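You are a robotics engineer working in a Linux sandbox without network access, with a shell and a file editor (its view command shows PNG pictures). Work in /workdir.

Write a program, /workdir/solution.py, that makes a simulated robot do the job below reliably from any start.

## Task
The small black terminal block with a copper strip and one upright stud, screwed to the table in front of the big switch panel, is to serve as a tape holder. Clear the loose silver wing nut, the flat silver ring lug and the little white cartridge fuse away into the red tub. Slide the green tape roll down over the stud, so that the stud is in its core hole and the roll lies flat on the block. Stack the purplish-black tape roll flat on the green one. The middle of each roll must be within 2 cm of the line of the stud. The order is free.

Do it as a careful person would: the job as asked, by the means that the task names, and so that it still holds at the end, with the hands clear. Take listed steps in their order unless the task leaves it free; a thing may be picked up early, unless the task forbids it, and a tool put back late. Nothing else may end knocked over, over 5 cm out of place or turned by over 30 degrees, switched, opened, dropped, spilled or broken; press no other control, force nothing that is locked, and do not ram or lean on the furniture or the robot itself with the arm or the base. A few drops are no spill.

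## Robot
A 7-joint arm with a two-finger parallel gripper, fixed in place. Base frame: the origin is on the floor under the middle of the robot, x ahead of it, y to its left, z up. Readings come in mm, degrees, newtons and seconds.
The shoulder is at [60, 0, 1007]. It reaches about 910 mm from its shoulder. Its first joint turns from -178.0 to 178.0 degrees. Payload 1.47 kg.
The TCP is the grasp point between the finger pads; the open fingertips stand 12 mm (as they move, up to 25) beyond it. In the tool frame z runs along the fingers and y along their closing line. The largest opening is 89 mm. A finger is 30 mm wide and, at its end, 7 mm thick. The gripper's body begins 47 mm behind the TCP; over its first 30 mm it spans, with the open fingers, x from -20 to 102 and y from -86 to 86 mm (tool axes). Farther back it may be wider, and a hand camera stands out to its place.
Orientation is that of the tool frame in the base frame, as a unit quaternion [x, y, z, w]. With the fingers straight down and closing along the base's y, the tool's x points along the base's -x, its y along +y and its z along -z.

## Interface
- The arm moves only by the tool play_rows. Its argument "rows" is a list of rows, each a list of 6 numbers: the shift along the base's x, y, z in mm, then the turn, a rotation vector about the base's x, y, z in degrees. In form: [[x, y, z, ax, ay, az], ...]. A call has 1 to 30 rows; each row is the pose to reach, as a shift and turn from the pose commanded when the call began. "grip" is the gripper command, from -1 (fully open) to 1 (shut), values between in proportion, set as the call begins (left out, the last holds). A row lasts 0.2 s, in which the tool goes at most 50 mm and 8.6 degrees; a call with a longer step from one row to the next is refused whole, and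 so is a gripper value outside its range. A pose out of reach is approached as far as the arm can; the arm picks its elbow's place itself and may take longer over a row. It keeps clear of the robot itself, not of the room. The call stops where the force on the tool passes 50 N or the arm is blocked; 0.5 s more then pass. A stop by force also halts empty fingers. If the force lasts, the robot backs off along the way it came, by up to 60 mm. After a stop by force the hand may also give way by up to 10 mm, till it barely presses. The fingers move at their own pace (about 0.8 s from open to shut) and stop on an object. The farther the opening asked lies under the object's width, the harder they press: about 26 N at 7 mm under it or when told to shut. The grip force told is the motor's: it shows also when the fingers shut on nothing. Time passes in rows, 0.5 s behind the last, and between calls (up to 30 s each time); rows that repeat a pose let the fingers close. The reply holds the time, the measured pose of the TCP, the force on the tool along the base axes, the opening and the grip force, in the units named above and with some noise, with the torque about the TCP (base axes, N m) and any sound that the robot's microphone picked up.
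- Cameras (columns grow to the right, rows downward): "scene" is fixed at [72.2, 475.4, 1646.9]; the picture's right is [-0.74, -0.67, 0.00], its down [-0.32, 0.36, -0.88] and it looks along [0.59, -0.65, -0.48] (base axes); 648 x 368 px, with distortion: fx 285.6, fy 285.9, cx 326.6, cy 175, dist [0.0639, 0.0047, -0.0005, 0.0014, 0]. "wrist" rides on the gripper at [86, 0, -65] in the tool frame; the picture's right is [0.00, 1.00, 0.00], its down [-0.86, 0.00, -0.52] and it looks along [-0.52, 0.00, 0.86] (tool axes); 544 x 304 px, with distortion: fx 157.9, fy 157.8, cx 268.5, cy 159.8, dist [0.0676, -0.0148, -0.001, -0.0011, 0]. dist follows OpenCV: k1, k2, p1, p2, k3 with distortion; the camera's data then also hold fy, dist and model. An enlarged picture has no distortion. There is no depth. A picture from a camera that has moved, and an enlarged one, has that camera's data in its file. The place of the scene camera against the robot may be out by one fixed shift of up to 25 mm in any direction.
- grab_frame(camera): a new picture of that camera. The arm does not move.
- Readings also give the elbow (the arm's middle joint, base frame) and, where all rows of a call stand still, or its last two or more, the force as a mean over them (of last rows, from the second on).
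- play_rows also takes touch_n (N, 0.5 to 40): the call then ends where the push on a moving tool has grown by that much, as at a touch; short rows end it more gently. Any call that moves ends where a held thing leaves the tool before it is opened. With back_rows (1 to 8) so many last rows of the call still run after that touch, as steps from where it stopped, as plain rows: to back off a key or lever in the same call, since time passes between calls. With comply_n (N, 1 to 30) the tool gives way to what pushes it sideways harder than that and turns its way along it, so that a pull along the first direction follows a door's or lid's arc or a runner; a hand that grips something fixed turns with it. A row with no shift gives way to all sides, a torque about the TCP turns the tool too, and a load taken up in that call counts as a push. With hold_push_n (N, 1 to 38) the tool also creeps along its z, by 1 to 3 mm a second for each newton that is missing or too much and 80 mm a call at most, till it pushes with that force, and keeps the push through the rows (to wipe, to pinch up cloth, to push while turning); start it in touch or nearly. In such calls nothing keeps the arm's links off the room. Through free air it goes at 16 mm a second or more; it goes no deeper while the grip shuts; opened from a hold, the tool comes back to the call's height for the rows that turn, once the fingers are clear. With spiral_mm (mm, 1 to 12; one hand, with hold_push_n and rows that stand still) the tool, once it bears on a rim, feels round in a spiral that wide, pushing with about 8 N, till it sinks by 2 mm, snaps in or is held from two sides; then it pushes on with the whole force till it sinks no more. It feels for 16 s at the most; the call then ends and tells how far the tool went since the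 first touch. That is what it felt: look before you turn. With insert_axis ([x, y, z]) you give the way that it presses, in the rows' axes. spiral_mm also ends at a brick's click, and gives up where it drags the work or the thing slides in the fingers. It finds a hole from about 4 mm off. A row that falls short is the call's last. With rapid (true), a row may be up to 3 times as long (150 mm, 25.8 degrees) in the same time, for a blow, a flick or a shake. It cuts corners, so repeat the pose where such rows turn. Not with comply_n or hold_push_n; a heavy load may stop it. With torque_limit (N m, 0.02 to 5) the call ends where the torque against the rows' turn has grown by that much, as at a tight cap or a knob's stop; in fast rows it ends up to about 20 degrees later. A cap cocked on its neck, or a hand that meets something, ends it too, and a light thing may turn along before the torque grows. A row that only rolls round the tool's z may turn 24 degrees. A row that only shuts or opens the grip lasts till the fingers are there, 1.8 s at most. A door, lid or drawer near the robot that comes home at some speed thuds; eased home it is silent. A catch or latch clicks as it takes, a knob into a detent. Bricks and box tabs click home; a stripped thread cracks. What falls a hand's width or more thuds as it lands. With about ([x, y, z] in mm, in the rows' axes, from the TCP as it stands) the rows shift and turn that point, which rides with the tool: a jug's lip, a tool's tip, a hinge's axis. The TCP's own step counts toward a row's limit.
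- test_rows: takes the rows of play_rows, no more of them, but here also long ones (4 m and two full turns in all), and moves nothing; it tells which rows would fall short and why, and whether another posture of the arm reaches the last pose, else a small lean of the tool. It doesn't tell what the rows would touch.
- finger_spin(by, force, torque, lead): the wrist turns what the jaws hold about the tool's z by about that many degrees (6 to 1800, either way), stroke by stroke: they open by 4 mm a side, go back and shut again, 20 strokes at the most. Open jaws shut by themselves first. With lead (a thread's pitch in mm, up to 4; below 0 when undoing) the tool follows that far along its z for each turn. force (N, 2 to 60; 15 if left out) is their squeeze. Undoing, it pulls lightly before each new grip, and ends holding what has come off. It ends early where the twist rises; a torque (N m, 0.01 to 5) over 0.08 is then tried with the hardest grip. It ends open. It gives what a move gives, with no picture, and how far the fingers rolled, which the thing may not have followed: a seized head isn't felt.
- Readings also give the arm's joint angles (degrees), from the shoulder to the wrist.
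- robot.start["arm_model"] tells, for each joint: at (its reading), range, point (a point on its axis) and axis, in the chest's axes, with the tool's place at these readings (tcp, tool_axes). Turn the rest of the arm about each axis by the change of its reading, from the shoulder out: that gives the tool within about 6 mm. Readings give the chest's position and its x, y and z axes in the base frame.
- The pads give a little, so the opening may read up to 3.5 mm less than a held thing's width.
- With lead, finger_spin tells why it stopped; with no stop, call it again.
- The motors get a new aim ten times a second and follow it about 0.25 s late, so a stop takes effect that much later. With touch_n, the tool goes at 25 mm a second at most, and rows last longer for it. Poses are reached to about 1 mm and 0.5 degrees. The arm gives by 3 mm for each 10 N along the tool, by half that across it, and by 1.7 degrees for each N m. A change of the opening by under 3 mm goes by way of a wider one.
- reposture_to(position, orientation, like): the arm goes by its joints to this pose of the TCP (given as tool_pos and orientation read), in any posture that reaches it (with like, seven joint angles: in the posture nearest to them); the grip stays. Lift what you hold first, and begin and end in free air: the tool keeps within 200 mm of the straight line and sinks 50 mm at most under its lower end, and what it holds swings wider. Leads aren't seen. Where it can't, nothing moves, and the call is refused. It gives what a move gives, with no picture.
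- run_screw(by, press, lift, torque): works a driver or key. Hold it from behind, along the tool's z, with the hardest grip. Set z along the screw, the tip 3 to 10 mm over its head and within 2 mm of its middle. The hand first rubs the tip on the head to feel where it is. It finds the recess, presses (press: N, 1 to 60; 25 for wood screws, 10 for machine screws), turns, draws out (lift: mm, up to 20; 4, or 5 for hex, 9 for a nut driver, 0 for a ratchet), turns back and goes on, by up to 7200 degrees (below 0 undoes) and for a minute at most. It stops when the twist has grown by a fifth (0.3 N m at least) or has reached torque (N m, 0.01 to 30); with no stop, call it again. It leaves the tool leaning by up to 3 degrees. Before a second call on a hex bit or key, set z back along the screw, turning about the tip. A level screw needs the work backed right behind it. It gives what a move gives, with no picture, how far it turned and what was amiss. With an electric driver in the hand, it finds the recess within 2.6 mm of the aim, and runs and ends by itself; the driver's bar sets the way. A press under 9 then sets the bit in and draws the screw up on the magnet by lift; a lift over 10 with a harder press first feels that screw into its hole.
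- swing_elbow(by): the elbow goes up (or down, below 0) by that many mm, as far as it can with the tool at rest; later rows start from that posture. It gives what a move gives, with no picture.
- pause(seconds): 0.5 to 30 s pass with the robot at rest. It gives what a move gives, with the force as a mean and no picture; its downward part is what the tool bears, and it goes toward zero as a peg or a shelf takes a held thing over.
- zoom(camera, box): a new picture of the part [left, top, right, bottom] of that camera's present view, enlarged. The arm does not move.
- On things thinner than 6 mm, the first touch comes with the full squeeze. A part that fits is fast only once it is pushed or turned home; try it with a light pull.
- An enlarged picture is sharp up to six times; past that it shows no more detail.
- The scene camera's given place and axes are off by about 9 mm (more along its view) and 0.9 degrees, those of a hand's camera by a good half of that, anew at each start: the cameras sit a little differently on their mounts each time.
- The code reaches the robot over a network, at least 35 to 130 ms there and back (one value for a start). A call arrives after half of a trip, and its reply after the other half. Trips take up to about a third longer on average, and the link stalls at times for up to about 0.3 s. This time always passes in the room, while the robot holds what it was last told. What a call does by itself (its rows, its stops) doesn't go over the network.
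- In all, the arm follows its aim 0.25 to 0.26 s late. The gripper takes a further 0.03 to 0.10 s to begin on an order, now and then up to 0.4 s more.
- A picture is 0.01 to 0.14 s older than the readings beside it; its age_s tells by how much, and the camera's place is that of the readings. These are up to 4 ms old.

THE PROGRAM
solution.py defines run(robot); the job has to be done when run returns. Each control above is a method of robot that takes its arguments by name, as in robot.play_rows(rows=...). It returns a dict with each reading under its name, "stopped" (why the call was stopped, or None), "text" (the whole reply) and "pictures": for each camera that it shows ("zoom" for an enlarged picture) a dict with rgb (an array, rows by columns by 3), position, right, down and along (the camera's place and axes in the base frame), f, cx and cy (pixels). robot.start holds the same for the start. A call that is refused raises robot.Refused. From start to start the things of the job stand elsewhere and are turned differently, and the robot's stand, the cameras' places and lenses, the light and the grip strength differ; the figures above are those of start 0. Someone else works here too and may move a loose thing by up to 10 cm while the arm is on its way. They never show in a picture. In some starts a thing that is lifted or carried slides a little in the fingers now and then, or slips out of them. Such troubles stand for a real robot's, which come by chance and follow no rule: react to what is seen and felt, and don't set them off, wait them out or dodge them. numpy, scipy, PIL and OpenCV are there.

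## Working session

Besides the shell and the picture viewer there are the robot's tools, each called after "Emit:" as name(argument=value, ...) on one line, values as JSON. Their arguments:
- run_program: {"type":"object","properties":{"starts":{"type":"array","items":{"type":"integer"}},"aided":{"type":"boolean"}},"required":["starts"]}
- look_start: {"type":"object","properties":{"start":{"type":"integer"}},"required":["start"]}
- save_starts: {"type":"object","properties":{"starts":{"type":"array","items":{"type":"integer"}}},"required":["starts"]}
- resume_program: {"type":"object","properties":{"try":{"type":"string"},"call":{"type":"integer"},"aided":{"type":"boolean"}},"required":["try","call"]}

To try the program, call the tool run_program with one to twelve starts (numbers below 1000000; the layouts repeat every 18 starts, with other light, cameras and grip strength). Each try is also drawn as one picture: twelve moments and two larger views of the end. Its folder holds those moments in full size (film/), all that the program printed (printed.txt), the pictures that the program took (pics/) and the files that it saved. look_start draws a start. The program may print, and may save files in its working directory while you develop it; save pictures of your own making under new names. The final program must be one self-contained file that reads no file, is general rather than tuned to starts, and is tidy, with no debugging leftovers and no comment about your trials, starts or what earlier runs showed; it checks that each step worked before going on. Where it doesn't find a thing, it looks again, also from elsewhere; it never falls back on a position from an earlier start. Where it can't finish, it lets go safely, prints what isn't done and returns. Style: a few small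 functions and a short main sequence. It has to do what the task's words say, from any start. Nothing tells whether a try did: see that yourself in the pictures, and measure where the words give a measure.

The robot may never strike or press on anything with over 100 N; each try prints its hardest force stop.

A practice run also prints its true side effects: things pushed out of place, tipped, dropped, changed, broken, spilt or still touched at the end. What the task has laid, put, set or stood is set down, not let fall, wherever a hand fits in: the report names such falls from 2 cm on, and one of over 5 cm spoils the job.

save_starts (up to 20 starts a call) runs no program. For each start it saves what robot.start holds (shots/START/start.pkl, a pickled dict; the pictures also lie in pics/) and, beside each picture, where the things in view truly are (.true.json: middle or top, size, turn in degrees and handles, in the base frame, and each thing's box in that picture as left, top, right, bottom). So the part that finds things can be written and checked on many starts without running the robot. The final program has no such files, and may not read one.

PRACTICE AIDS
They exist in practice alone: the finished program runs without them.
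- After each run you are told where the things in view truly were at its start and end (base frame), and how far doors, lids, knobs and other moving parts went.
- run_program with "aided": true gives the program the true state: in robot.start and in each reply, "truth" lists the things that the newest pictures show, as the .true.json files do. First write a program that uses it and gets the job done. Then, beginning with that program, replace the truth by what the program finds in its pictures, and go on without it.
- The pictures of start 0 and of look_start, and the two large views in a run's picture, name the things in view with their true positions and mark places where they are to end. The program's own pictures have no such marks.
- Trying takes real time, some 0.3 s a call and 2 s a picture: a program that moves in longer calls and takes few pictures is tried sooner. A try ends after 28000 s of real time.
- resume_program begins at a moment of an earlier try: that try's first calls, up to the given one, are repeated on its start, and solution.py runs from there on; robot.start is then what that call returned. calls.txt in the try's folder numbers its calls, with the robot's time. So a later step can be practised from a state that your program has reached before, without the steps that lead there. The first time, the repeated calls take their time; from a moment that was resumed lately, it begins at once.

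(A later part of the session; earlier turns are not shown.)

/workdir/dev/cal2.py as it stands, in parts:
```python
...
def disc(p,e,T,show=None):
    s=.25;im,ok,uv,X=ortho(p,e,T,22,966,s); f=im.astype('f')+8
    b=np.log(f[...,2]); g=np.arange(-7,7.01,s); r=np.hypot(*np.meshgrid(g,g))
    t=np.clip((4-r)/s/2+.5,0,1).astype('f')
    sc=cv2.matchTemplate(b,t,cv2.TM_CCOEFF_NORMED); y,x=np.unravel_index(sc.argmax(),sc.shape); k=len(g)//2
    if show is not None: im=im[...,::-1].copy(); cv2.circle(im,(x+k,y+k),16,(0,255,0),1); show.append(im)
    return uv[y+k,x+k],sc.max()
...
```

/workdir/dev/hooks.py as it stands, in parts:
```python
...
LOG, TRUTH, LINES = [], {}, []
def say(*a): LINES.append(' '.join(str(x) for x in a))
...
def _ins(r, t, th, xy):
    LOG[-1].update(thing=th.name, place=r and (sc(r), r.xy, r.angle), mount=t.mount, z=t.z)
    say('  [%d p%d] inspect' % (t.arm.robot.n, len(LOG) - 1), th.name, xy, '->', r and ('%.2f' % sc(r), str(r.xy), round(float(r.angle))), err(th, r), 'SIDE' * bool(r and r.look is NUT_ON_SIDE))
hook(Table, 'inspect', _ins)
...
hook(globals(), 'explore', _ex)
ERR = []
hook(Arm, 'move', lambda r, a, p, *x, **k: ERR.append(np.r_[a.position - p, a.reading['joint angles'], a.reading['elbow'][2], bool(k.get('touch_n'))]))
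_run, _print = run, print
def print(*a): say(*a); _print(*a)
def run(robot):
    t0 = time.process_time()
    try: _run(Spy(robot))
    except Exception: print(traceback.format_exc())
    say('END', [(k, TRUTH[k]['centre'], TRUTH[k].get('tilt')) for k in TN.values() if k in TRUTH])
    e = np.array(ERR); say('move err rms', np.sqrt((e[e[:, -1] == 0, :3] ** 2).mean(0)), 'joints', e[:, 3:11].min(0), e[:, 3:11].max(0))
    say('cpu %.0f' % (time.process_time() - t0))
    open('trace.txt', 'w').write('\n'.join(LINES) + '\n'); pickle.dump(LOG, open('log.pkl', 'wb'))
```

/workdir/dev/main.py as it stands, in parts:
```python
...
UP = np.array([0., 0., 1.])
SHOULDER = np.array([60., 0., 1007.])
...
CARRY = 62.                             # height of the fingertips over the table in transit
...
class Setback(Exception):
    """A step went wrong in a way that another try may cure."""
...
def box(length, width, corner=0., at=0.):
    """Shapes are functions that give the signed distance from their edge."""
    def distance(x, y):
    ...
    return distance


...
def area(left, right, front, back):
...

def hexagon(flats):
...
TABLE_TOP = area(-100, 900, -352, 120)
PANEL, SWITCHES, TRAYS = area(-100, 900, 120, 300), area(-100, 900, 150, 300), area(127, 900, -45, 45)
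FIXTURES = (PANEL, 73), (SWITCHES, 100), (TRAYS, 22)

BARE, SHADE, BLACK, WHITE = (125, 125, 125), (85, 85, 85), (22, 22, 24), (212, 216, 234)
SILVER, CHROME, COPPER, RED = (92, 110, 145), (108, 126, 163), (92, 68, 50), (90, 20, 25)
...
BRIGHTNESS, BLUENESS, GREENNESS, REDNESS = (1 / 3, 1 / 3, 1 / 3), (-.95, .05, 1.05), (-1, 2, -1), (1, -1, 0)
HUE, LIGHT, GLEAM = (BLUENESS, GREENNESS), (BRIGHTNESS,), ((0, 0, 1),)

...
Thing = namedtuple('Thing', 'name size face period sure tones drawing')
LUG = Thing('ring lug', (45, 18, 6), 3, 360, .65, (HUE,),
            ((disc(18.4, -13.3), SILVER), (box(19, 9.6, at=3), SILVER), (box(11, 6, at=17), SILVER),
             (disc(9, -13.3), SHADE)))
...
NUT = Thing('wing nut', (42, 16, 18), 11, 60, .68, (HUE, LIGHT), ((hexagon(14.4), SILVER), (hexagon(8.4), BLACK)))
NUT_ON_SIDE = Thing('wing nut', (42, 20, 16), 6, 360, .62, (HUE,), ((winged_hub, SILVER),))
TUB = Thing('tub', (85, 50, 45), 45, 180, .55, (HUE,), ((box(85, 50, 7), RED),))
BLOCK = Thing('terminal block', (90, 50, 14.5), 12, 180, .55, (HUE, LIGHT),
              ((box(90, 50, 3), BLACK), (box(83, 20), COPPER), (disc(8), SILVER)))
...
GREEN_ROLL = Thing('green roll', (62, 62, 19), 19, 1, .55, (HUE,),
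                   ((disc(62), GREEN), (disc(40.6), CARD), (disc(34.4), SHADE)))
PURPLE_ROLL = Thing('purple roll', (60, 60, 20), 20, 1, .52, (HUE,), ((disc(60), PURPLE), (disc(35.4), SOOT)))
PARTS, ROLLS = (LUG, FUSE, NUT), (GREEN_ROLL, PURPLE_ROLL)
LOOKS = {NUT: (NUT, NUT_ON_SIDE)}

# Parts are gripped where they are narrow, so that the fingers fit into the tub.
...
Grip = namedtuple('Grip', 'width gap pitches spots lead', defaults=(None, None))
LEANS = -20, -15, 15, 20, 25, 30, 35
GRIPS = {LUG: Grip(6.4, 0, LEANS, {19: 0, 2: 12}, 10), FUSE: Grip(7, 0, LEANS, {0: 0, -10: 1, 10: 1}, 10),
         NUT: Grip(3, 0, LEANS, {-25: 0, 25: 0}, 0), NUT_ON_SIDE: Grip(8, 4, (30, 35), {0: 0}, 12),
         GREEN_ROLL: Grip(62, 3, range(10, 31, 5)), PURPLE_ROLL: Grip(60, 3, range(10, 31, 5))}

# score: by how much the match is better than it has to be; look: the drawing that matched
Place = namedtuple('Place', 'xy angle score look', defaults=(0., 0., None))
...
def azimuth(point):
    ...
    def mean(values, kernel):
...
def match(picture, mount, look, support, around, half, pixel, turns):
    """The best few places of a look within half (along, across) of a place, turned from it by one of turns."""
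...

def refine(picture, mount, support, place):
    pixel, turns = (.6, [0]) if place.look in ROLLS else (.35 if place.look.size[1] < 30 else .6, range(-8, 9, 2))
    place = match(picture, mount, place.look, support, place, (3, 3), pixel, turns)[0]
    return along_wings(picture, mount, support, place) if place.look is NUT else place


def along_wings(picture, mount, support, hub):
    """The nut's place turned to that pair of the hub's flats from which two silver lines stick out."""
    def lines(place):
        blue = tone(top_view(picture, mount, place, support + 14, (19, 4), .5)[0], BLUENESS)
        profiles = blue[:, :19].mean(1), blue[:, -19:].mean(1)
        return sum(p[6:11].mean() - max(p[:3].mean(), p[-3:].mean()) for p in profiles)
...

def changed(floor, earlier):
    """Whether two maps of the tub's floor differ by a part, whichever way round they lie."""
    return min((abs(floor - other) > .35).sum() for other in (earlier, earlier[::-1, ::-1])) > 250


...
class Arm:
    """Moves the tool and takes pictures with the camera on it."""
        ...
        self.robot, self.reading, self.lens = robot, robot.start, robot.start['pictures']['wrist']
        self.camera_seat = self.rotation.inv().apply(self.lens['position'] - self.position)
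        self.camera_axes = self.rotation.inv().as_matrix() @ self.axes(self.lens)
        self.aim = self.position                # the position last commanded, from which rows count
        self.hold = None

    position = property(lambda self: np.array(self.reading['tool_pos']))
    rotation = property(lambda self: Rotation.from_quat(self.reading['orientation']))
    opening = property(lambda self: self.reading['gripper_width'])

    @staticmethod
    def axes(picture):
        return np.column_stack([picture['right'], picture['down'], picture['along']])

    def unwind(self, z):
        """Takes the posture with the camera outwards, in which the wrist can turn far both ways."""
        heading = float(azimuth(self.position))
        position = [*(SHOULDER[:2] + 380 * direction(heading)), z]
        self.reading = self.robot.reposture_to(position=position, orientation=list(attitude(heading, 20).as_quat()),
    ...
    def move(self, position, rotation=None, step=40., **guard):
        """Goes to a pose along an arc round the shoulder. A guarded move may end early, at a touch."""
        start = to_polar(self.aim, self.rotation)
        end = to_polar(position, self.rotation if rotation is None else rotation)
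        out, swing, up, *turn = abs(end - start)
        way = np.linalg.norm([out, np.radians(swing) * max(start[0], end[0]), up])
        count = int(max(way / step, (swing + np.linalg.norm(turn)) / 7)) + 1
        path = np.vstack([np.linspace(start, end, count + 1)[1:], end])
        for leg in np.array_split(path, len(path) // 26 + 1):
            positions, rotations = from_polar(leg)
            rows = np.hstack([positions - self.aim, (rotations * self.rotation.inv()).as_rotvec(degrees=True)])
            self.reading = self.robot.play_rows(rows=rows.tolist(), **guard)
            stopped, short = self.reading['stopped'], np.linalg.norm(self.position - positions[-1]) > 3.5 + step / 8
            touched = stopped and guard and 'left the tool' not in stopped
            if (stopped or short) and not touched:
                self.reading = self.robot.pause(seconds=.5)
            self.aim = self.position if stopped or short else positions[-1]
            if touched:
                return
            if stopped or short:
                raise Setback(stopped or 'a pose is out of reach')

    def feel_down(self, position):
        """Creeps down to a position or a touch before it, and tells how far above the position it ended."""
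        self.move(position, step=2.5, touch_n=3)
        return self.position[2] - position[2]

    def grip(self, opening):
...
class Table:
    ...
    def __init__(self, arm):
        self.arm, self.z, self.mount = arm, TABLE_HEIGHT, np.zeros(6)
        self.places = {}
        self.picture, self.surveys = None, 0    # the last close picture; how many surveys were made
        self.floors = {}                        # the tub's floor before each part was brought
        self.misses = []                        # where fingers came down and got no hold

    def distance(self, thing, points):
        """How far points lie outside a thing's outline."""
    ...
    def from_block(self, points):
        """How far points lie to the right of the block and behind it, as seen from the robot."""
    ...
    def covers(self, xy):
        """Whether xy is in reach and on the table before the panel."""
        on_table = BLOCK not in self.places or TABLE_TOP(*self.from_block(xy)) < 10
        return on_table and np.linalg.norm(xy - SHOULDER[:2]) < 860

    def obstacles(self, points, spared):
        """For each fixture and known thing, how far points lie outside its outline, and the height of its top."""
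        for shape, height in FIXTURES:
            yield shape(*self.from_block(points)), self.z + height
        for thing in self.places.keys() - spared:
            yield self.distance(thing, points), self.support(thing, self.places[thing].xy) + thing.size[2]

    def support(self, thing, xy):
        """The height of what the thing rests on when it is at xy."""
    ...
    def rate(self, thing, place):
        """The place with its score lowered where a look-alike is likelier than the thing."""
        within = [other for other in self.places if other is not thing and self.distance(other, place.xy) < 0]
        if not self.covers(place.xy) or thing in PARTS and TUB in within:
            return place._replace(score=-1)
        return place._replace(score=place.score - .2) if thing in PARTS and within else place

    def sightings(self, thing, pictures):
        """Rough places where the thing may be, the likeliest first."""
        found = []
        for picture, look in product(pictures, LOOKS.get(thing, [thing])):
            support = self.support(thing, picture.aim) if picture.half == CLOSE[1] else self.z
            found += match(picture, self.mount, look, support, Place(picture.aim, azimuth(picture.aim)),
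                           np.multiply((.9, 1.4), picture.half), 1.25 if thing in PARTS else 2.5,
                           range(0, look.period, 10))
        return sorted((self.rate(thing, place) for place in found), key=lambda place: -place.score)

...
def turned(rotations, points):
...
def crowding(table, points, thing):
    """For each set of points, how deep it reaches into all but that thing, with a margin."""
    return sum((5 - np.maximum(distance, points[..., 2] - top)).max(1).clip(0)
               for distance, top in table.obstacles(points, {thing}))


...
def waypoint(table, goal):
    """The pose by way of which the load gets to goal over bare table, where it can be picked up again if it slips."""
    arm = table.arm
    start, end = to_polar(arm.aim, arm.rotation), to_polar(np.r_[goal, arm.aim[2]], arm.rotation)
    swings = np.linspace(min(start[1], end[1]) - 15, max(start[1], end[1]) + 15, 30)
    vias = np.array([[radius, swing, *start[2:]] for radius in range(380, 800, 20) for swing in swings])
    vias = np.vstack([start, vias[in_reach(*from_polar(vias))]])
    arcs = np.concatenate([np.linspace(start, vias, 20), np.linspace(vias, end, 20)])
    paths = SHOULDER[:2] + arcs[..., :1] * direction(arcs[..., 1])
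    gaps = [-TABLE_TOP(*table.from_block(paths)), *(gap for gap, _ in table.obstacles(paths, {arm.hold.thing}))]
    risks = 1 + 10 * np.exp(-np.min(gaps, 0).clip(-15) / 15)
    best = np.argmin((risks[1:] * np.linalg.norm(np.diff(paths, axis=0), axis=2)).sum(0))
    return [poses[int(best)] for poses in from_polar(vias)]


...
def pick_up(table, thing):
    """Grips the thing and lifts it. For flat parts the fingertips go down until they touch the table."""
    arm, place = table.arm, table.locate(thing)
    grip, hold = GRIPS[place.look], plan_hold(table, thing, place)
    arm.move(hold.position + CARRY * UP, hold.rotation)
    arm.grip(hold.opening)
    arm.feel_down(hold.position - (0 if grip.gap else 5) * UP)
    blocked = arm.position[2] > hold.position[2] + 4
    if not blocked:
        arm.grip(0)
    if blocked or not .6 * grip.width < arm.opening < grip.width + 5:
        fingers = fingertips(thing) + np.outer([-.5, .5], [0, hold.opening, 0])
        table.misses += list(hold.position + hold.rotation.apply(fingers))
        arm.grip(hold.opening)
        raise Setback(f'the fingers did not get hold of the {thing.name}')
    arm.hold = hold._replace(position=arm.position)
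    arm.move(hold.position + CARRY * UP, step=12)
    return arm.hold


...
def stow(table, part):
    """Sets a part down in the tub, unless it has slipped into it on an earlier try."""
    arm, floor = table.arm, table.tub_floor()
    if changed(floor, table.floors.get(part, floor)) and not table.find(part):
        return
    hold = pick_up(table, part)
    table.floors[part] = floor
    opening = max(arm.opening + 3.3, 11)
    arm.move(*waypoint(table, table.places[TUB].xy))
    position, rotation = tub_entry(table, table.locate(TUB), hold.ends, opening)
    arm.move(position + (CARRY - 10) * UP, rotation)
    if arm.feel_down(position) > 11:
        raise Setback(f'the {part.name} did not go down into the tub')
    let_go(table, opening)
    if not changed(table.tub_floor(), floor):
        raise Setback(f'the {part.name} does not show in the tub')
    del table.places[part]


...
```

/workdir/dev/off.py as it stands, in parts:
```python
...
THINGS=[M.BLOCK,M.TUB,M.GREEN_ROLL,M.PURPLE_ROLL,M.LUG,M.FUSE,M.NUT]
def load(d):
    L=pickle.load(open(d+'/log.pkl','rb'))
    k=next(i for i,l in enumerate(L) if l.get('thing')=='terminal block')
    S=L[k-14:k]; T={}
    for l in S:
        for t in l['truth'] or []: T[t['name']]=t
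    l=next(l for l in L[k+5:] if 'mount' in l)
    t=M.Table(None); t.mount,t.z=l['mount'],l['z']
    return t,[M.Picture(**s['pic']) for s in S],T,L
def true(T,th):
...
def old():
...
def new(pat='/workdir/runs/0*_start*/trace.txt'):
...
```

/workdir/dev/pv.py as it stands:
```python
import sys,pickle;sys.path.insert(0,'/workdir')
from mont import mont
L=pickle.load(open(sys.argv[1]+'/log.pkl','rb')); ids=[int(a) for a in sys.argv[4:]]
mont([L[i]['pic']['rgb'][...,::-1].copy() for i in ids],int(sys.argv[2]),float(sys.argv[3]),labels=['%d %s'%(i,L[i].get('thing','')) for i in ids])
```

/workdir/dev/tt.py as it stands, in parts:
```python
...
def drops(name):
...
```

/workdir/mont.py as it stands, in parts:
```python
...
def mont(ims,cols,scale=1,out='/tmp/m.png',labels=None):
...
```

View /tmp/m.png

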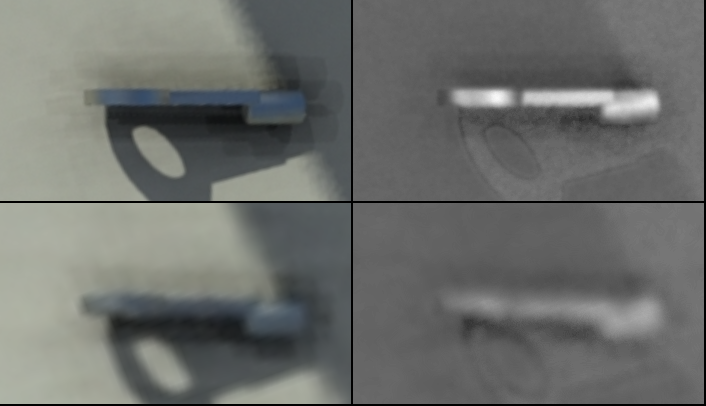

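```bash
cd /workdir/dev; python3 - <<'E'
s=open('main.py').read()
def rep(a,b):
    global s
    assert s.count(a)==1,(s.count(a),a)
    s=s.replace(a,b)
rep("HUE, LIGHT, GLEAM = (BLUENESS, GREENNESS), (BRIGHTNESS,), ((0, 0, 1),)","HUE, BLUE, LIGHT, GLEAM = (BLUENESS, GREENNESS), (BLUENESS,), (BRIGHTNESS,), ((0, 0, 1),)")
rep("NUT_ON_SIDE = Thing('wing nut', (42, 20, 16), 6, 360, .62, (HUE,), ((winged_hub, SILVER),))\n","")
rep("LOOKS = {NUT: (NUT, NUT_ON_SIDE)}\n","""
# How parts look that have fallen over.
LUG_ON_EDGE = Thing('ring lug', (45, 6, 18), 10, 180, .55, (BLUE,), ((box(42, 3.6), SILVER),))
NUT_ON_SIDE = Thing('wing nut', (42, 20, 16), 6, 360, .45, (BLUE,), ((winged_hub, SILVER),))
NUT_UPTURNED = Thing('wing nut', (42, 16, 18), 17, 180, .55, (BLUE,),
                     ((box(36, 3), SILVER), (hexagon(14.4), SILVER), (hexagon(9), BARE)))
FALLEN = {LUG: [LUG_ON_EDGE], NUT: [NUT_ON_SIDE, NUT_UPTURNED]}
""")
rep("""         NUT: Grip(3, 0, LEANS, {-25: 0, 25: 0}, 0), NUT_ON_SIDE: Grip(8, 4, (30, 35), {0: 0}, 12),
         GREEN_ROLL: Grip(62, 3, range(10, 31, 5)), PURPLE_ROLL: Grip(60, 3, range(10, 31, 5))}
""","""         NUT: Grip(3, 0, LEANS, {-25: 0, 25: 0}, 0), NUT_UPTURNED: Grip(3, 0, LEANS, {-25: 0, 25: 0}, 0),
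         LUG_ON_EDGE: Grip(3, 0, LEANS, {0: 0, -10: 1, 10: 1}, 5), NUT_ON_SIDE: Grip(8, 4, (30, 35), {0: 0}, 12),
         GREEN_ROLL: Grip(62, 3, range(10, 31, 5)), PURPLE_ROLL: Grip(60, 3, range(10, 31, 5))}
""")
i=s.index("            stopped, short = self.reading['stopped']"); j=s.index("    def feel_down")
s=s[:i]+'''            stopped, self.aim = self.reading['stopped'], positions[-1]
            if stopped and guard and 'left the tool' not in stopped:
                self.aim = self.position
                return
            if stopped or self.shortfall > 2.5:
                self.settle(stopped)

    def settle(self, stopped):
        """Lets the arm come to rest. Where it has stopped or fallen short, later rows count from there."""
        self.reading = self.robot.pause(seconds=.5)
        shortfall = self.shortfall
        if stopped or shortfall > 2.5:
            self.aim = self.position
        if stopped or shortfall > 8:
            raise Setback(stopped or 'a pose is out of reach')

'''+s[j:]
rep("""    opening = property(lambda self: self.reading['gripper_width'])
""","""    opening = property(lambda self: self.reading['gripper_width'])
    shortfall = property(lambda self: np.linalg.norm(self.position - self.aim))
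""")
rep("""        self.floors = {}                        # the tub's floor before each part was brought
""","""        self.floor_before = {}                  # the tub's floor before the latest part was brought
        self.handled = set()                    # things that the fingers have been at
""")
rep('''        """Whether xy is in reach and on the table before the panel."""
        on_table = BLOCK not in self.places or TABLE_TOP(*self.from_block(xy)) < 10
        return on_table and np.linalg.norm(xy - SHOULDER[:2]) < 860
''','''        """Whether xy is in reach and on the free table top."""
        spot = self.from_block(xy) if BLOCK in self.places else (0, 0)
        return TABLE_TOP(*spot) < 0 < TRAYS(*spot) and np.linalg.norm(xy - SHOULDER[:2]) < 860
''')
rep('''        within = [other for other in self.places if other is not thing and self.distance(other, place.xy) < 0]
        if not self.covers(place.xy) or thing in PARTS and TUB in within:
            return place._replace(score=-1)
        return place._replace(score=place.score - .2) if thing in PARTS and within else place
''','''        within = thing in PARTS and [other for other in self.places.keys() - {thing} if self.distance(other, place.xy) < 3]
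        if not self.covers(place.xy) or within and (TUB in within or place.look is not thing):
            return place._replace(score=-1)
        return place._replace(score=place.score - .2) if within else place
''')
rep('''        found = []
        for picture, look in product(pictures, LOOKS.get(thing, [thing])):''','''        found, fallen = [], FALLEN.get(thing, []) if thing in self.handled else []
        for picture, look in product(pictures, [thing] + fallen):''')
rep('''    arm.move(hold.position + CARRY * UP, hold.rotation)
    arm.grip(hold.opening)
''','''    table.handled.add(thing)
    arm.move(hold.position + CARRY * UP, hold.rotation)
    arm.grip(hold.opening)
''')
rep("table.floors.get(part, floor)","table.floor_before.get(part, floor)")
rep("table.floors[part] = floor","table.floor_before = {part: floor}")
rep("unless it has slipped into it on an earlier try","unless it has slipped into it on the try before")
open('main.py','w').write(s)
E
cat > tt4.py <<'E'
from tt import *
from multiprocessing import Pool
cv2.setNumThreads(1)
D={M.NUT:drops('wing nut'),M.LUG:drops('ring lug')}; TH=[M.NUT,M.LUG]
NM={M.NUT:'nut',M.NUT_ON_SIDE:'side',M.NUT_UPTURNED:'upt',M.LUG:'lug',M.LUG_ON_EDGE:'edge'}
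def ev(a):
    th,i=TH[a[0]],a[1]; k,t,p,w,tt=D[th][i]; c=np.array(tt['centre'][:2]); s='%s t%d'%(k,tt['tilt'])
    for look in [th]+M.FALLEN[th]:
        for pic in (p,w):
            F=M.match(pic,t.mount,look,t.z,M.Place(pic.aim,M.azimuth(pic.aim)),np.multiply((.9,1.4),pic.half),1.25,range(0,look.period,10))
            b=next((f for f in F if np.linalg.norm(f.xy-c)<14),None)
            if pic is p:
                r=b and M.refine(p,t.mount,t.z,b)
                s+=' | %s '%NM[look]+('%.2f>%.2f a%3.0f d%.0f'%(b.score+look.sure,r.score+look.sure,(r.angle-tt['yaw']+90)%180-90,np.linalg.norm(r.xy-c)) if b else '-'*18)
            else: s+=' w%.2f'%(b.score+look.sure if b else 0)
    return s
if __name__=='__main__':
    with Pool(2) as P:
        for n,th in enumerate(TH):
            ids=sorted(range(len(D[th])),key=lambda i:D[th][i][4]['tilt']); ids=[i for j,i in enumerate(ids) if D[th][i][4]['tilt'] not in (0,174) or j%4==0]
            print(*P.map(ev,[(n,i) for i in ids]),sep='\n')
E
python3 tt4.py
```

```text
44.1 t0 | nut 0.83>0.86 a -1 d1 w0.64 | side 0.28>0.27 a 19 d9 w0.00 | upt 0.70>0.70 a  1 d1 w0.42
44.15 t0 | nut 0.89>0.88 a  1 d0 w0.63 | side 0.33>0.31 a 17 d9 w0.00 | upt 0.76>0.77 a -1 d0 w0.39
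45.15 t0 | nut 0.87>0.89 a  1 d0 w0.72 | side 0.25>0.23 a 17 d10 w0.00 | upt 0.68>0.67 a  1 d0 w0.50
48.9 t0 | nut 0.85>0.87 a -0 d0 w0.70 | side 0.32>0.31 a-18 d10 w0.00 | upt 0.74>0.76 a -0 d0 w0.55
54.3 t0 | nut 0.86>0.87 a  0 d0 w0.00 | side 0.32>0.30 a-14 d9 w0.00 | upt 0.72>0.75 a  0 d0 w0.00
54.11 t0 | nut 0.85>0.88 a  0 d0 w0.00 | side 0.32>0.31 a 16 d9 w0.00 | upt 0.72>0.76 a  0 d0 w0.00
55.11 t0 | nut 0.83>0.89 a 69 d1 w0.73 | side 0.29>0.27 a 17 d11 w0.00 | upt 0.70>0.75 a  1 d1 w0.53
59.5 t0 | nut 0.84>0.89 a  0 d1 w0.66 | side 0.32>0.31 a 14 d9 w0.00 | upt 0.71>0.78 a  0 d1 w0.42
44.5 t90 | nut 0.36>0.36 a-76 d6 w0.34 | side ------------------ w0.81 | upt ------------------ w0.34
45.1 t90 | nut 0.36>0.36 a 11 d5 w0.34 | side 0.68>0.68 a  1 d5 w0.75 | upt 0.33>0.32 a-17 d5 w0.34
45.11 t90 | nut 0.39>0.37 a 51 d6 w0.44 | side 0.54>0.53 a  1 d6 w0.77 | upt 0.29>0.29 a-33 d5 w0.00
55.5 t90 | nut 0.40>0.41 a-38 d6 w0.00 | side 0.54>0.55 a  0 d5 w0.76 | upt ------------------ w0.35
44.3 t124 | nut 0.47>0.47 a-61 d8 w0.45 | side 0.70>0.73 a  1 d5 w0.71 | upt 0.34>0.34 a -9 d5 w0.31
44.11 t124 | nut 0.46>0.46 a-61 d9 w0.41 | side 0.76>0.74 a  1 d5 w0.00 | upt 0.34>0.34 a 11 d7 w0.00
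44.17 t124 | nut 0.37>0.36 a 25 d14 w0.00 | side 0.62>0.64 a  1 d5 w0.52 | upt ------------------ w0.43
45.3 t124 | nut 0.40>0.41 a-56 d9 w0.42 | side 0.63>0.65 a  0 d5 w0.56 | upt 0.32>0.34 a 10 d5 w0.29
45.5 t124 | nut 0.48>0.48 a-53 d9 w0.41 | side 0.62>0.65 a  1 d5 w0.64 | upt 0.41>0.42 a-11 d4 w0.30
48.7 t124 | nut 0.45>0.44 a 50 d10 w0.32 | side 0.52>0.53 a  2 d5 w0.49 | upt 0.37>0.38 a-12 d4 w0.37
48.13 t124 | nut 0.44>0.44 a-70 d9 w0.00 | side 0.59>0.61 a -2 d5 w0.45 | upt 0.30>0.29 a 10 d5 w0.39
48.15 t124 | nut 0.46>0.46 a 53 d9 w0.00 | side 0.50>0.52 a  1 d5 w0.00 | upt 0.42>0.42 a-13 d5 w0.32
55.7 t124 | nut 0.48>0.46 a -6 d9 w0.37 | side 0.61>0.64 a  0 d5 w0.61 | upt 0.32>0.32 a-12 d5 w0.33
55.9 t124 | nut 0.34>0.35 a-62 d8 w0.34 | side 0.64>0.65 a  2 d5 w0.67 | upt ------------------ w0.32
59.3 t124 | nut 0.48>0.47 a -6 d9 w0.00 | side 0.66>0.66 a  0 d4 w0.00 | upt 0.35>0.35 a  8 d6 w0.33
59.9 t124 | nut 0.50>0.48 a 10 d9 w0.00 | side 0.67>0.72 a  0 d5 w0.65 | upt 0.33>0.33 a 10 d5 w0.33
59.11 t124 | nut 0.47>0.46 a 61 d10 w0.40 | side 0.64>0.69 a -1 d4 w0.54 | upt 0.34>0.36 a 11 d4 w0.30
45.17 t180 | nut 0.79>0.79 a  1 d0 w0.68 | side 0.36>0.36 a 17 d10 w0.49 | upt 0.70>0.71 a  3 d0 w0.59
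55.1 t180 | nut 0.41>0.41 a 47 d15 w0.00 | side 0.32>0.31 a-35 d2 w0.00 | upt 0.83>0.85 a -1 d0 w0.66
55.3 t180 | nut 0.79>0.79 a  1 d0 w0.71 | side 0.34>0.33 a-33 d2 w0.48 | upt 0.73>0.75 a  3 d0 w0.63
55.15 t180 | nut ------------------ w0.00 | side 0.31>0.31 a 15 d9 w0.00 | upt 0.84>0.83 a -1 d0 w0.70
59.7 t180 | nut 0.47>0.46 a-48 d13 w0.00 | side 0.33>0.32 a 14 d9 w0.42 | upt 0.81>0.88 a -0 d0 w0.73
44.19 t0 | lug 0.87>0.89 a -0 d0 w0.78 | edge 0.59>0.57 a-10 d2 w0.00
48.21 t0 | lug 0.75>0.83 a -1 d0 w0.60 | edge 0.48>0.53 a-11 d3 w0.43
54.25 t0 | lug 0.83>0.86 a -0 d1 w0.75 | edge 0.51>0.51 a-10 d3 w0.46
55.25 t0 | lug 0.75>0.83 a -1 d1 w0.61 | edge 0.49>0.55 a-11 d3 w0.00
57.1 t90 | lug 0.35>0.37 a 14 d5 w0.00 | edge 0.68>0.81 a  2 d6 w0.54
45.31 t174 | lug 0.89>0.91 a  0 d1 w0.85 | edge 0.55>0.60 a-10 d4 w0.54
54.29 t174 | lug 0.75>0.83 a -0 d0 w0.68 | edge 0.45>0.55 a  8 d3 w0.00
```

```bash
cd /workdir/dev; cat > tt5.py <<'E'
from tt import *
from multiprocessing import Pool
cv2.setNumThreads(1)
S=[]
for k,t,p,w,tt in drops('wing nut'):
    if tt['tilt'] in (0,180): S.append((k,t,p,tt))
for o in old()+new():
    for p in o[2][M.NUT]: S.append((o[0],o[1],p,o[3]['wing nut']))
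U=M.NUT_UPTURNED
W1=U._replace(face=14); W2=U._replace(face=14,drawing=((M.box(38,3),M.SILVER),(M.disc(15),M.SILVER),(M.disc(9),M.BARE)))
def ev(i):
    k,t,p,tt=S[i]; c=np.array(tt['centre'][:2])
    F=M.match(p,t.mount,M.NUT,t.z,M.Place(c,M.azimuth(c)),(8,8),1.25,range(0,60,10))
    r=M.refine(p,t.mount,t.z,F[0]); e=lambda a:(a-tt['yaw']+90)%180-90
    if r.score<0: return None
    out=[e(r.angle)]
    for W in (W1,W2):
        sc=[M.match(p,t.mount,W,t.z,r,(1,1),.5,[a])[0] for a in range(0,180,4)]
        b=max(sc,key=lambda q:q.score); o=max(q.score for q in sc if abs((q.angle-b.angle+90)%180-90)>20)
        out+=[e(b.angle),b.score-o,b.score+W.sure]
    return k,out
if __name__=='__main__':
    with Pool(2) as P: R=[r for r in P.map(ev,range(len(S))) if r]
    A=np.array([r[1] for r in R]); print(len(A),'max abs',abs(A).max(0),'min',A.min(0),'mean',abs(A).mean(0))
    for r in R:
        if max(abs(r[1][0]),abs(r[1][1]),abs(r[1][4]))>4 or r[1][2]<.04: print(r[0],np.array(r[1]))
E
time python3 tt5.py
```

```text
69 max abs [68.64  3.85  0.21  0.83  5.06  0.19  0.84] min [-3.91 -2.4   0.04  0.64 -2.4   0.03  0.66] mean [2.01 0.83 0.13 0.74 0.9  0.12 0.76]
45.17 [1.06 1.06 0.04 0.71 5.06 0.03 0.69]
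55.11 [68.64  0.64  0.12  0.77  0.64  0.11  0.78]
007_start1 [-1.52  2.48  0.04  0.64  2.48  0.03  0.66]
007_start17 [4.75 0.75 0.08 0.65 0.75 0.08 0.67]
015_start35 [4.75 0.75 0.07 0.68 0.75 0.06 0.7 ]
023_start53 [4.75 0.75 0.1  0.72 0.75 0.1  0.74]
real	0m15.773s
user	0m26.433s
sys	0m0.810s
```

```bash
cd /workdir/dev; python3 - <<'E'
s=open('main.py').read()
def rep(a,b):
    global s
    assert s.count(a)==1,(s.count(a),a)
    s=s.replace(a,b)
i=s.index("def refine("); j=s.index("def changed(")
s=s[:i]+'''def refine(picture, mount, support, place):
    """The exact place near a rough one. The nut is found by its hub, and its wings tell how it is turned."""
    pixel, turns = (.6, [0]) if place.look in ROLLS else (.35 if place.look.size[1] < 30 else .6, range(-8, 9, 2))
    place = match(picture, mount, place.look, support, place, (3, 3), pixel, turns)[0]
    if place.look is NUT:
        wings = match(picture, mount, NUT_ANY_WAY_UP, support, place, (1, 1), .5, range(0, 180, 4))[0]
        return place._replace(angle=wings.angle)
    return place


'''+s[j:]
rep('''NUT_UPTURNED = Thing('wing nut', (42, 16, 18), 17, 180, .55, (BLUE,),
                     ((box(36, 3)''','''NUT_ANY_WAY_UP = Thing('wing nut', (42, 16, 18), 14, 180, .57, (BLUE,),
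                       ((box(36, 3)''')
s=s.replace('NUT_UPTURNED','NUT_ANY_WAY_UP')
rep("(45, 18, 6), 3, 360, .65,","(45, 18, 6), 3, 360, .62,")
open('main.py','w').write(s)
E
cat > tt6.py <<'E'
from off import *
from multiprocessing import Pool
cv2=M.cv2; cv2.setNumThreads(1)
NM={M.NUT:'nut',M.NUT_ON_SIDE:'side',M.NUT_ANY_WAY_UP:'upt',M.LUG:'lug',M.LUG_ON_EDGE:'edge'}
N=[n for n in new() if n[0][:3] in ('020','022','023','012')]
def ev(i):
    name,t,C,T,P=N[i]; t.places={th:true(T,th) for th in THINGS}; t.handled={M.NUT,M.LUG}; s=name
    close=[p for k in C for p in C[k][:1]]
    for th in (M.NUT,M.LUG):
        for lab,pics in (('c',close),('w',P)):
            F=[f for f in t.sightings(th,pics) if np.linalg.norm(f.xy-t.places[th].xy)>25]
            f=F[0]; s+=' | %s %s %.2f @%s'%(lab,NM[f.look],f.score,t.from_block(f.xy).round().astype(int))
            if lab=='w':
                L=[]
                for f in F:
                    if f.score>-.12 and all(np.linalg.norm(f.xy-x)>25 for x in L): L.append(f.xy)
                s+=' n%d'%len(L)
    return s
if __name__=='__main__':
    with Pool(2) as P: print(*P.map(ev,range(len(N))),sep='\n')
E
time python3 tt6.py
```

```text
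012_start1 | c side -0.02 @[127 -31] | w side 0.17 @[637 -62] n12 | c edge 0.03 @[74 18] | w edge 0.10 @[615 -66] n10
012_start2 | c side 0.00 @[ -96 -329] | w side 0.11 @[478  74] n12 | c edge -0.02 @[ 435 -224] | w edge 0.17 @[478  68] n16
012_start4 | c side -0.02 @[ 541 -218] | w side 0.10 @[797 -70] n18 | c edge -0.02 @[ -94 -307] | w edge 0.25 @[472  69] n9
012_start5 | c side -0.03 @[ 314 -242] | w side 0.15 @[490  50] n12 | c edge -0.04 @[ 325 -279] | w edge 0.29 @[465  51] n7
012_start7 | c side -0.01 @[ 166 -264] | w side 0.05 @[280  48] n3 | c edge -0.03 @[ 73 -39] | w edge -0.15 @[ 321 -336] n0
020_start22 | c side -0.01 @[-96  32] | w side 0.09 @[574 -64] n18 | c edge 0.03 @[124  14] | w edge 0.25 @[473  70] n14
020_start26 | c side -0.03 @[232  46] | w side 0.16 @[  42 -134] n5 | c edge -0.05 @[-89  31] | w edge -0.02 @[ 120 -349] n5
020_start27 | c side -0.05 @[-91  36] | w side 0.14 @[642 -64] n11 | c lug -0.13 @[ 264 -228] | w edge 0.09 @[598 -67] n10
020_start29 | c side -0.04 @[ 413 -135] | w side 0.06 @[284  46] n3 | c edge -0.09 @[ 395 -144] | w edge -0.20 @[ 376 -338] n0
020_start30 | c side -0.02 @[ 567 -160] | w side 0.11 @[  21 -146] n8 | c edge -0.05 @[  13 -350] | w edge 0.29 @[471  51] n12
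020_start31 | c side -0.03 @[ 320 -131] | w side 0.13 @[   2 -145] n7 | c edge -0.05 @[ 269 -152] | w edge 0.27 @[460  51] n11
020_start33 | c side -0.02 @[126 -32] | w side 0.19 @[484  53] n6 | c edge -0.06 @[-90   5] | w edge 0.27 @[459  52] n11
022_start42 | c side 0.06 @[82 51] | w side 0.14 @[  34 -205] n3 | c edge 0.09 @[83 53] | w lug -0.25 @[ 59 -70] n0
022_start47 | c side 0.02 @[ 409 -139] | w side 0.09 @[329  47] n3 | c edge -0.04 @[ 399 -142] | w edge 0.05 @[ -53 -350] n3
023_start49 | c side 0.02 @[-99  27] | w side 0.18 @[   2 -146] n7 | c edge -0.03 @[-97  41] | w edge 0.25 @[450  52] n6
023_start53 | c side 0.02 @[-97 -11] | w side 0.20 @[  15 -148] n8 | c edge -0.07 @[-90   3] | w edge 0.31 @[478  48] n4
023_start58 | c side -0.05 @[126  27] | w side 0.12 @[438  65] n17 | c edge -0.02 @[ -95 -309] | w edge 0.24 @[471  69] n14
real	1m31.970s
user	2m53.436s
sys	0m1.496s
```

```bash
cd /workdir/dev; python3 - <<'E'
s=open('main.py').read()
def rep(a,b):
    global s
    assert s.count(a)==1,(s.count(a),a)
    s=s.replace(a,b)
rep('''PANEL, SWITCHES, TRAYS = area(-100, 900, 120, 300), area(-100, 900, 150, 300), area(127, 900, -45, 45)
FIXTURES = (PANEL, 73), (SWITCHES, 100), (TRAYS, 22)
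''','''PANEL, SWITCHES = area(-100, 900, 120, 300), area(-100, 900, 150, 300)
TRAYS, TOOLS = area(127, 900, -45, 45), area(405, 900, -62, 300)
FIXTURES = (PANEL, 73), (SWITCHES, 100), (TRAYS, 22), (TOOLS, 35)
''')
rep("return TABLE_TOP(*spot) < 0 < TRAYS(*spot) and","return TABLE_TOP(*spot) < 10 and TRAYS(*spot) > 0 and")
rep('''        for thing in self.places.keys() - spared:
            yield self.distance(thing, points), self.support(thing, self.places[thing].xy) + thing.size[2]
''','''        for thing in self.places.keys() - {spared}:
            yield self.distance(thing, points), self.support(thing, self.places[thing].xy) + thing.size[2]

    def clearance(self, points, spared):
        """How much bare table there is round points."""
        gaps = [gap for gap, _ in self.obstacles(points, spared)]
        return np.min([-TABLE_TOP(*self.from_block(points)), *gaps], 0)
''')
rep("table.obstacles(points, {thing})","table.obstacles(points, thing)")
rep('''    gaps = [-TABLE_TOP(*table.from_block(paths)), *(gap for gap, _ in table.obstacles(paths, {arm.hold.thing}))]
    risks = 1 + 10 * np.exp(-np.min(gaps, 0).clip(-15) / 15)
''','''    risks = 1 + 10 * np.exp(-table.clearance(paths, arm.hold.thing).clip(-15) / 15)
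''')
i=s.index("        within = thing in PARTS and"); j=s.index("    def sightings")
s=s[:i]+'''        others = self.places.keys() - {thing} if thing in PARTS else []
        within = [other for other in others if self.distance(other, place.xy) < 0]
        fallen = place.look is not thing
        if TUB in within or not self.covers(place.xy) or fallen and self.clearance(place.xy, thing) < 9:
            return place._replace(score=-1)
        return place._replace(score=place.score - .2) if within else place

'''+s[j:]
open('main.py','w').write(s)
h=open('hooks.py').read()
h=h.replace("'SIDE' * bool(r and r.look is NUT_ON_SIDE))","r and {NUT_ON_SIDE: 'SIDE', NUT_ANY_WAY_UP: 'ANY', LUG_ON_EDGE: 'EDGE'}.get(r.look, ''))")
h=h.replace("ERR = []\n","""ERR = []
_settle = Arm.settle
def settle(a, stopped):
    aim, before = a.aim, a.shortfall
    try: _settle(a, stopped)
    finally: say('  settle [%d] %.1f > %.1f' % (a.robot.n, before, np.linalg.norm(a.position - aim)))
Arm.settle = settle
""")
h=h.replace("pickle.dump(LOG, open('log.pkl', 'wb'))","pickle.dump([dict(l, pic=dict(l['pic'], rgb=cv2.imencode('.jpg', l['pic']['rgb'][..., ::-1], [1, 97, cv2.IMWRITE_JPEG_SAMPLING_FACTOR, cv2.IMWRITE_JPEG_SAMPLING_FACTOR_444])[1])) for l in LOG], open('log.pkl', 'wb'))")
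open('hooks.py','w').write(h)
o=open('off.py').read()
o=o.replace("def load(d):\n    L=pickle.load(open(d+'/log.pkl','rb'))","def read(d):\n    L=pickle.load(open(d+'/log.pkl','rb'))\n    for l in L:\n        if l['pic']['rgb'].ndim<3: l['pic']['rgb']=M.cv2.imdecode(l['pic']['rgb'],1)[...,::-1].copy()\n    return L\ndef load(d):\n    L=read(d)")
open('off.py','w').write(o)
open('pv.py','w').write('''from off import *
L=read(sys.argv[1]); ids=[int(a) for a in sys.argv[4:]]
mont([L[i]['pic']['rgb'][...,::-1].copy() for i in ids],int(sys.argv[2]),float(sys.argv[3]),labels=['%d %s'%(i,L[i].get('thing','')) for i in ids])
''')
E
python3 -c "import cv2; print(cv2.IMWRITE_JPEG_SAMPLING_FACTOR_444)"; python3 tt6.py | cut -c1-150
sed -i 's/DROPS = .*/DROPS = {NUT: 3, FUSE: 1, LUG: 1, GREEN_ROLL: 0, PURPLE_ROLL: 0}/' t_drop.py; cat main.py hooks.py t_drop.py > ../solution.py
```

```text
1118481
012_start1 | c side -0.14 @[ 257 -336] | w side -0.03 @[ 360 -249] n5 | c edge -0.15 @[-89  57] | w edge -0.15 @[ 342 -250] n0
012_start2 | c side -0.00 @[ 433 -217] | w side -0.01 @[ 442 -234] n7 | c edge -0.02 @[ 435 -224] | w edge -0.06 @[ 362 -227] n4
012_start4 | c side -0.02 @[ 541 -218] | w side 0.00 @[ 261 -338] n8 | c edge -0.03 @[ 536 -218] | w edge -0.11 @[ 555 -222] n1
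012_start5 | c side -0.03 @[ 314 -242] | w side 0.03 @[641 -74] n7 | c edge -0.04 @[ 325 -279] | w edge 0.01 @[620 -74] n3
012_start7 | c side -0.04 @[  81 -224] | w side -0.01 @[ 147 -214] n2 | c edge -0.12 @[-89  47] | w edge -0.15 @[ 321 -336] n0
020_start22 | c side -0.04 @[ 495 -214] | w side 0.04 @[ -87 -342] n10 | c edge -0.08 @[ 490 -317] | w edge -0.09 @[ 251 -340] n2
020_start26 | c nut -0.06 @[ 283 -314] | w side -0.02 @[ 506 -237] n3 | c edge -0.05 @[-89  31] | w lug -0.32 @[ 435 -351] n0
020_start27 | c nut -0.08 @[ 296 -290] | w side -0.05 @[ 443 -270] n6 | c lug -0.13 @[ 264 -228] | w lug -0.19 @[ -78 -346] n0
020_start29 | c side -0.04 @[ 413 -135] | w side -0.05 @[ 402 -342] n1 | c edge -0.09 @[-89   4] | w lug -0.19 @[-105 -218] n0
020_start30 | c side -0.02 @[ 567 -160] | w side -0.02 @[ 545 -115] n2 | c edge -0.05 @[-90  33] | w lug -0.17 @[ -95 -329] n0
020_start31 | c side -0.03 @[ 320 -131] | w side 0.04 @[644 -71] n2 | c edge -0.06 @[-85 -46] | w edge 0.00 @[623 -72] n4
020_start33 | c side -0.03 @[ 508 -199] | w side -0.02 @[ 555 -203] n2 | c edge -0.06 @[-90   5] | w lug -0.18 @[ -95 -328] n0
022_start42 | c side -0.02 @[ 281 -202] | w nut -0.26 @[ 56 -81] n0 | c edge -0.09 @[ 214 -253] | w lug -0.22 @[ 362 -261] n0
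022_start47 | c side 0.01 @[ 433 -153] | w side -0.09 @[ 409 -342] n1 | c edge -0.05 @[ 434 -166] | w lug -0.17 @[-105 -224] n0
023_start49 | c side -0.04 @[291 -75] | w side 0.04 @[642 -72] n3 | c edge -0.05 @[ 203 -132] | w edge 0.01 @[604 -72] n2
023_start53 | c side -0.03 @[369 -63] | w nut -0.24 @[-18 -71] n0 | c edge -0.07 @[-90   3] | w lug -0.19 @[566 -47] n0
023_start58 | c side -0.15 @[ -74 -340] | w side 0.04 @[ -90 -343] n5 | c edge -0.10 @[-90   1] | w edge -0.10 @[ 556 -222] n1
```

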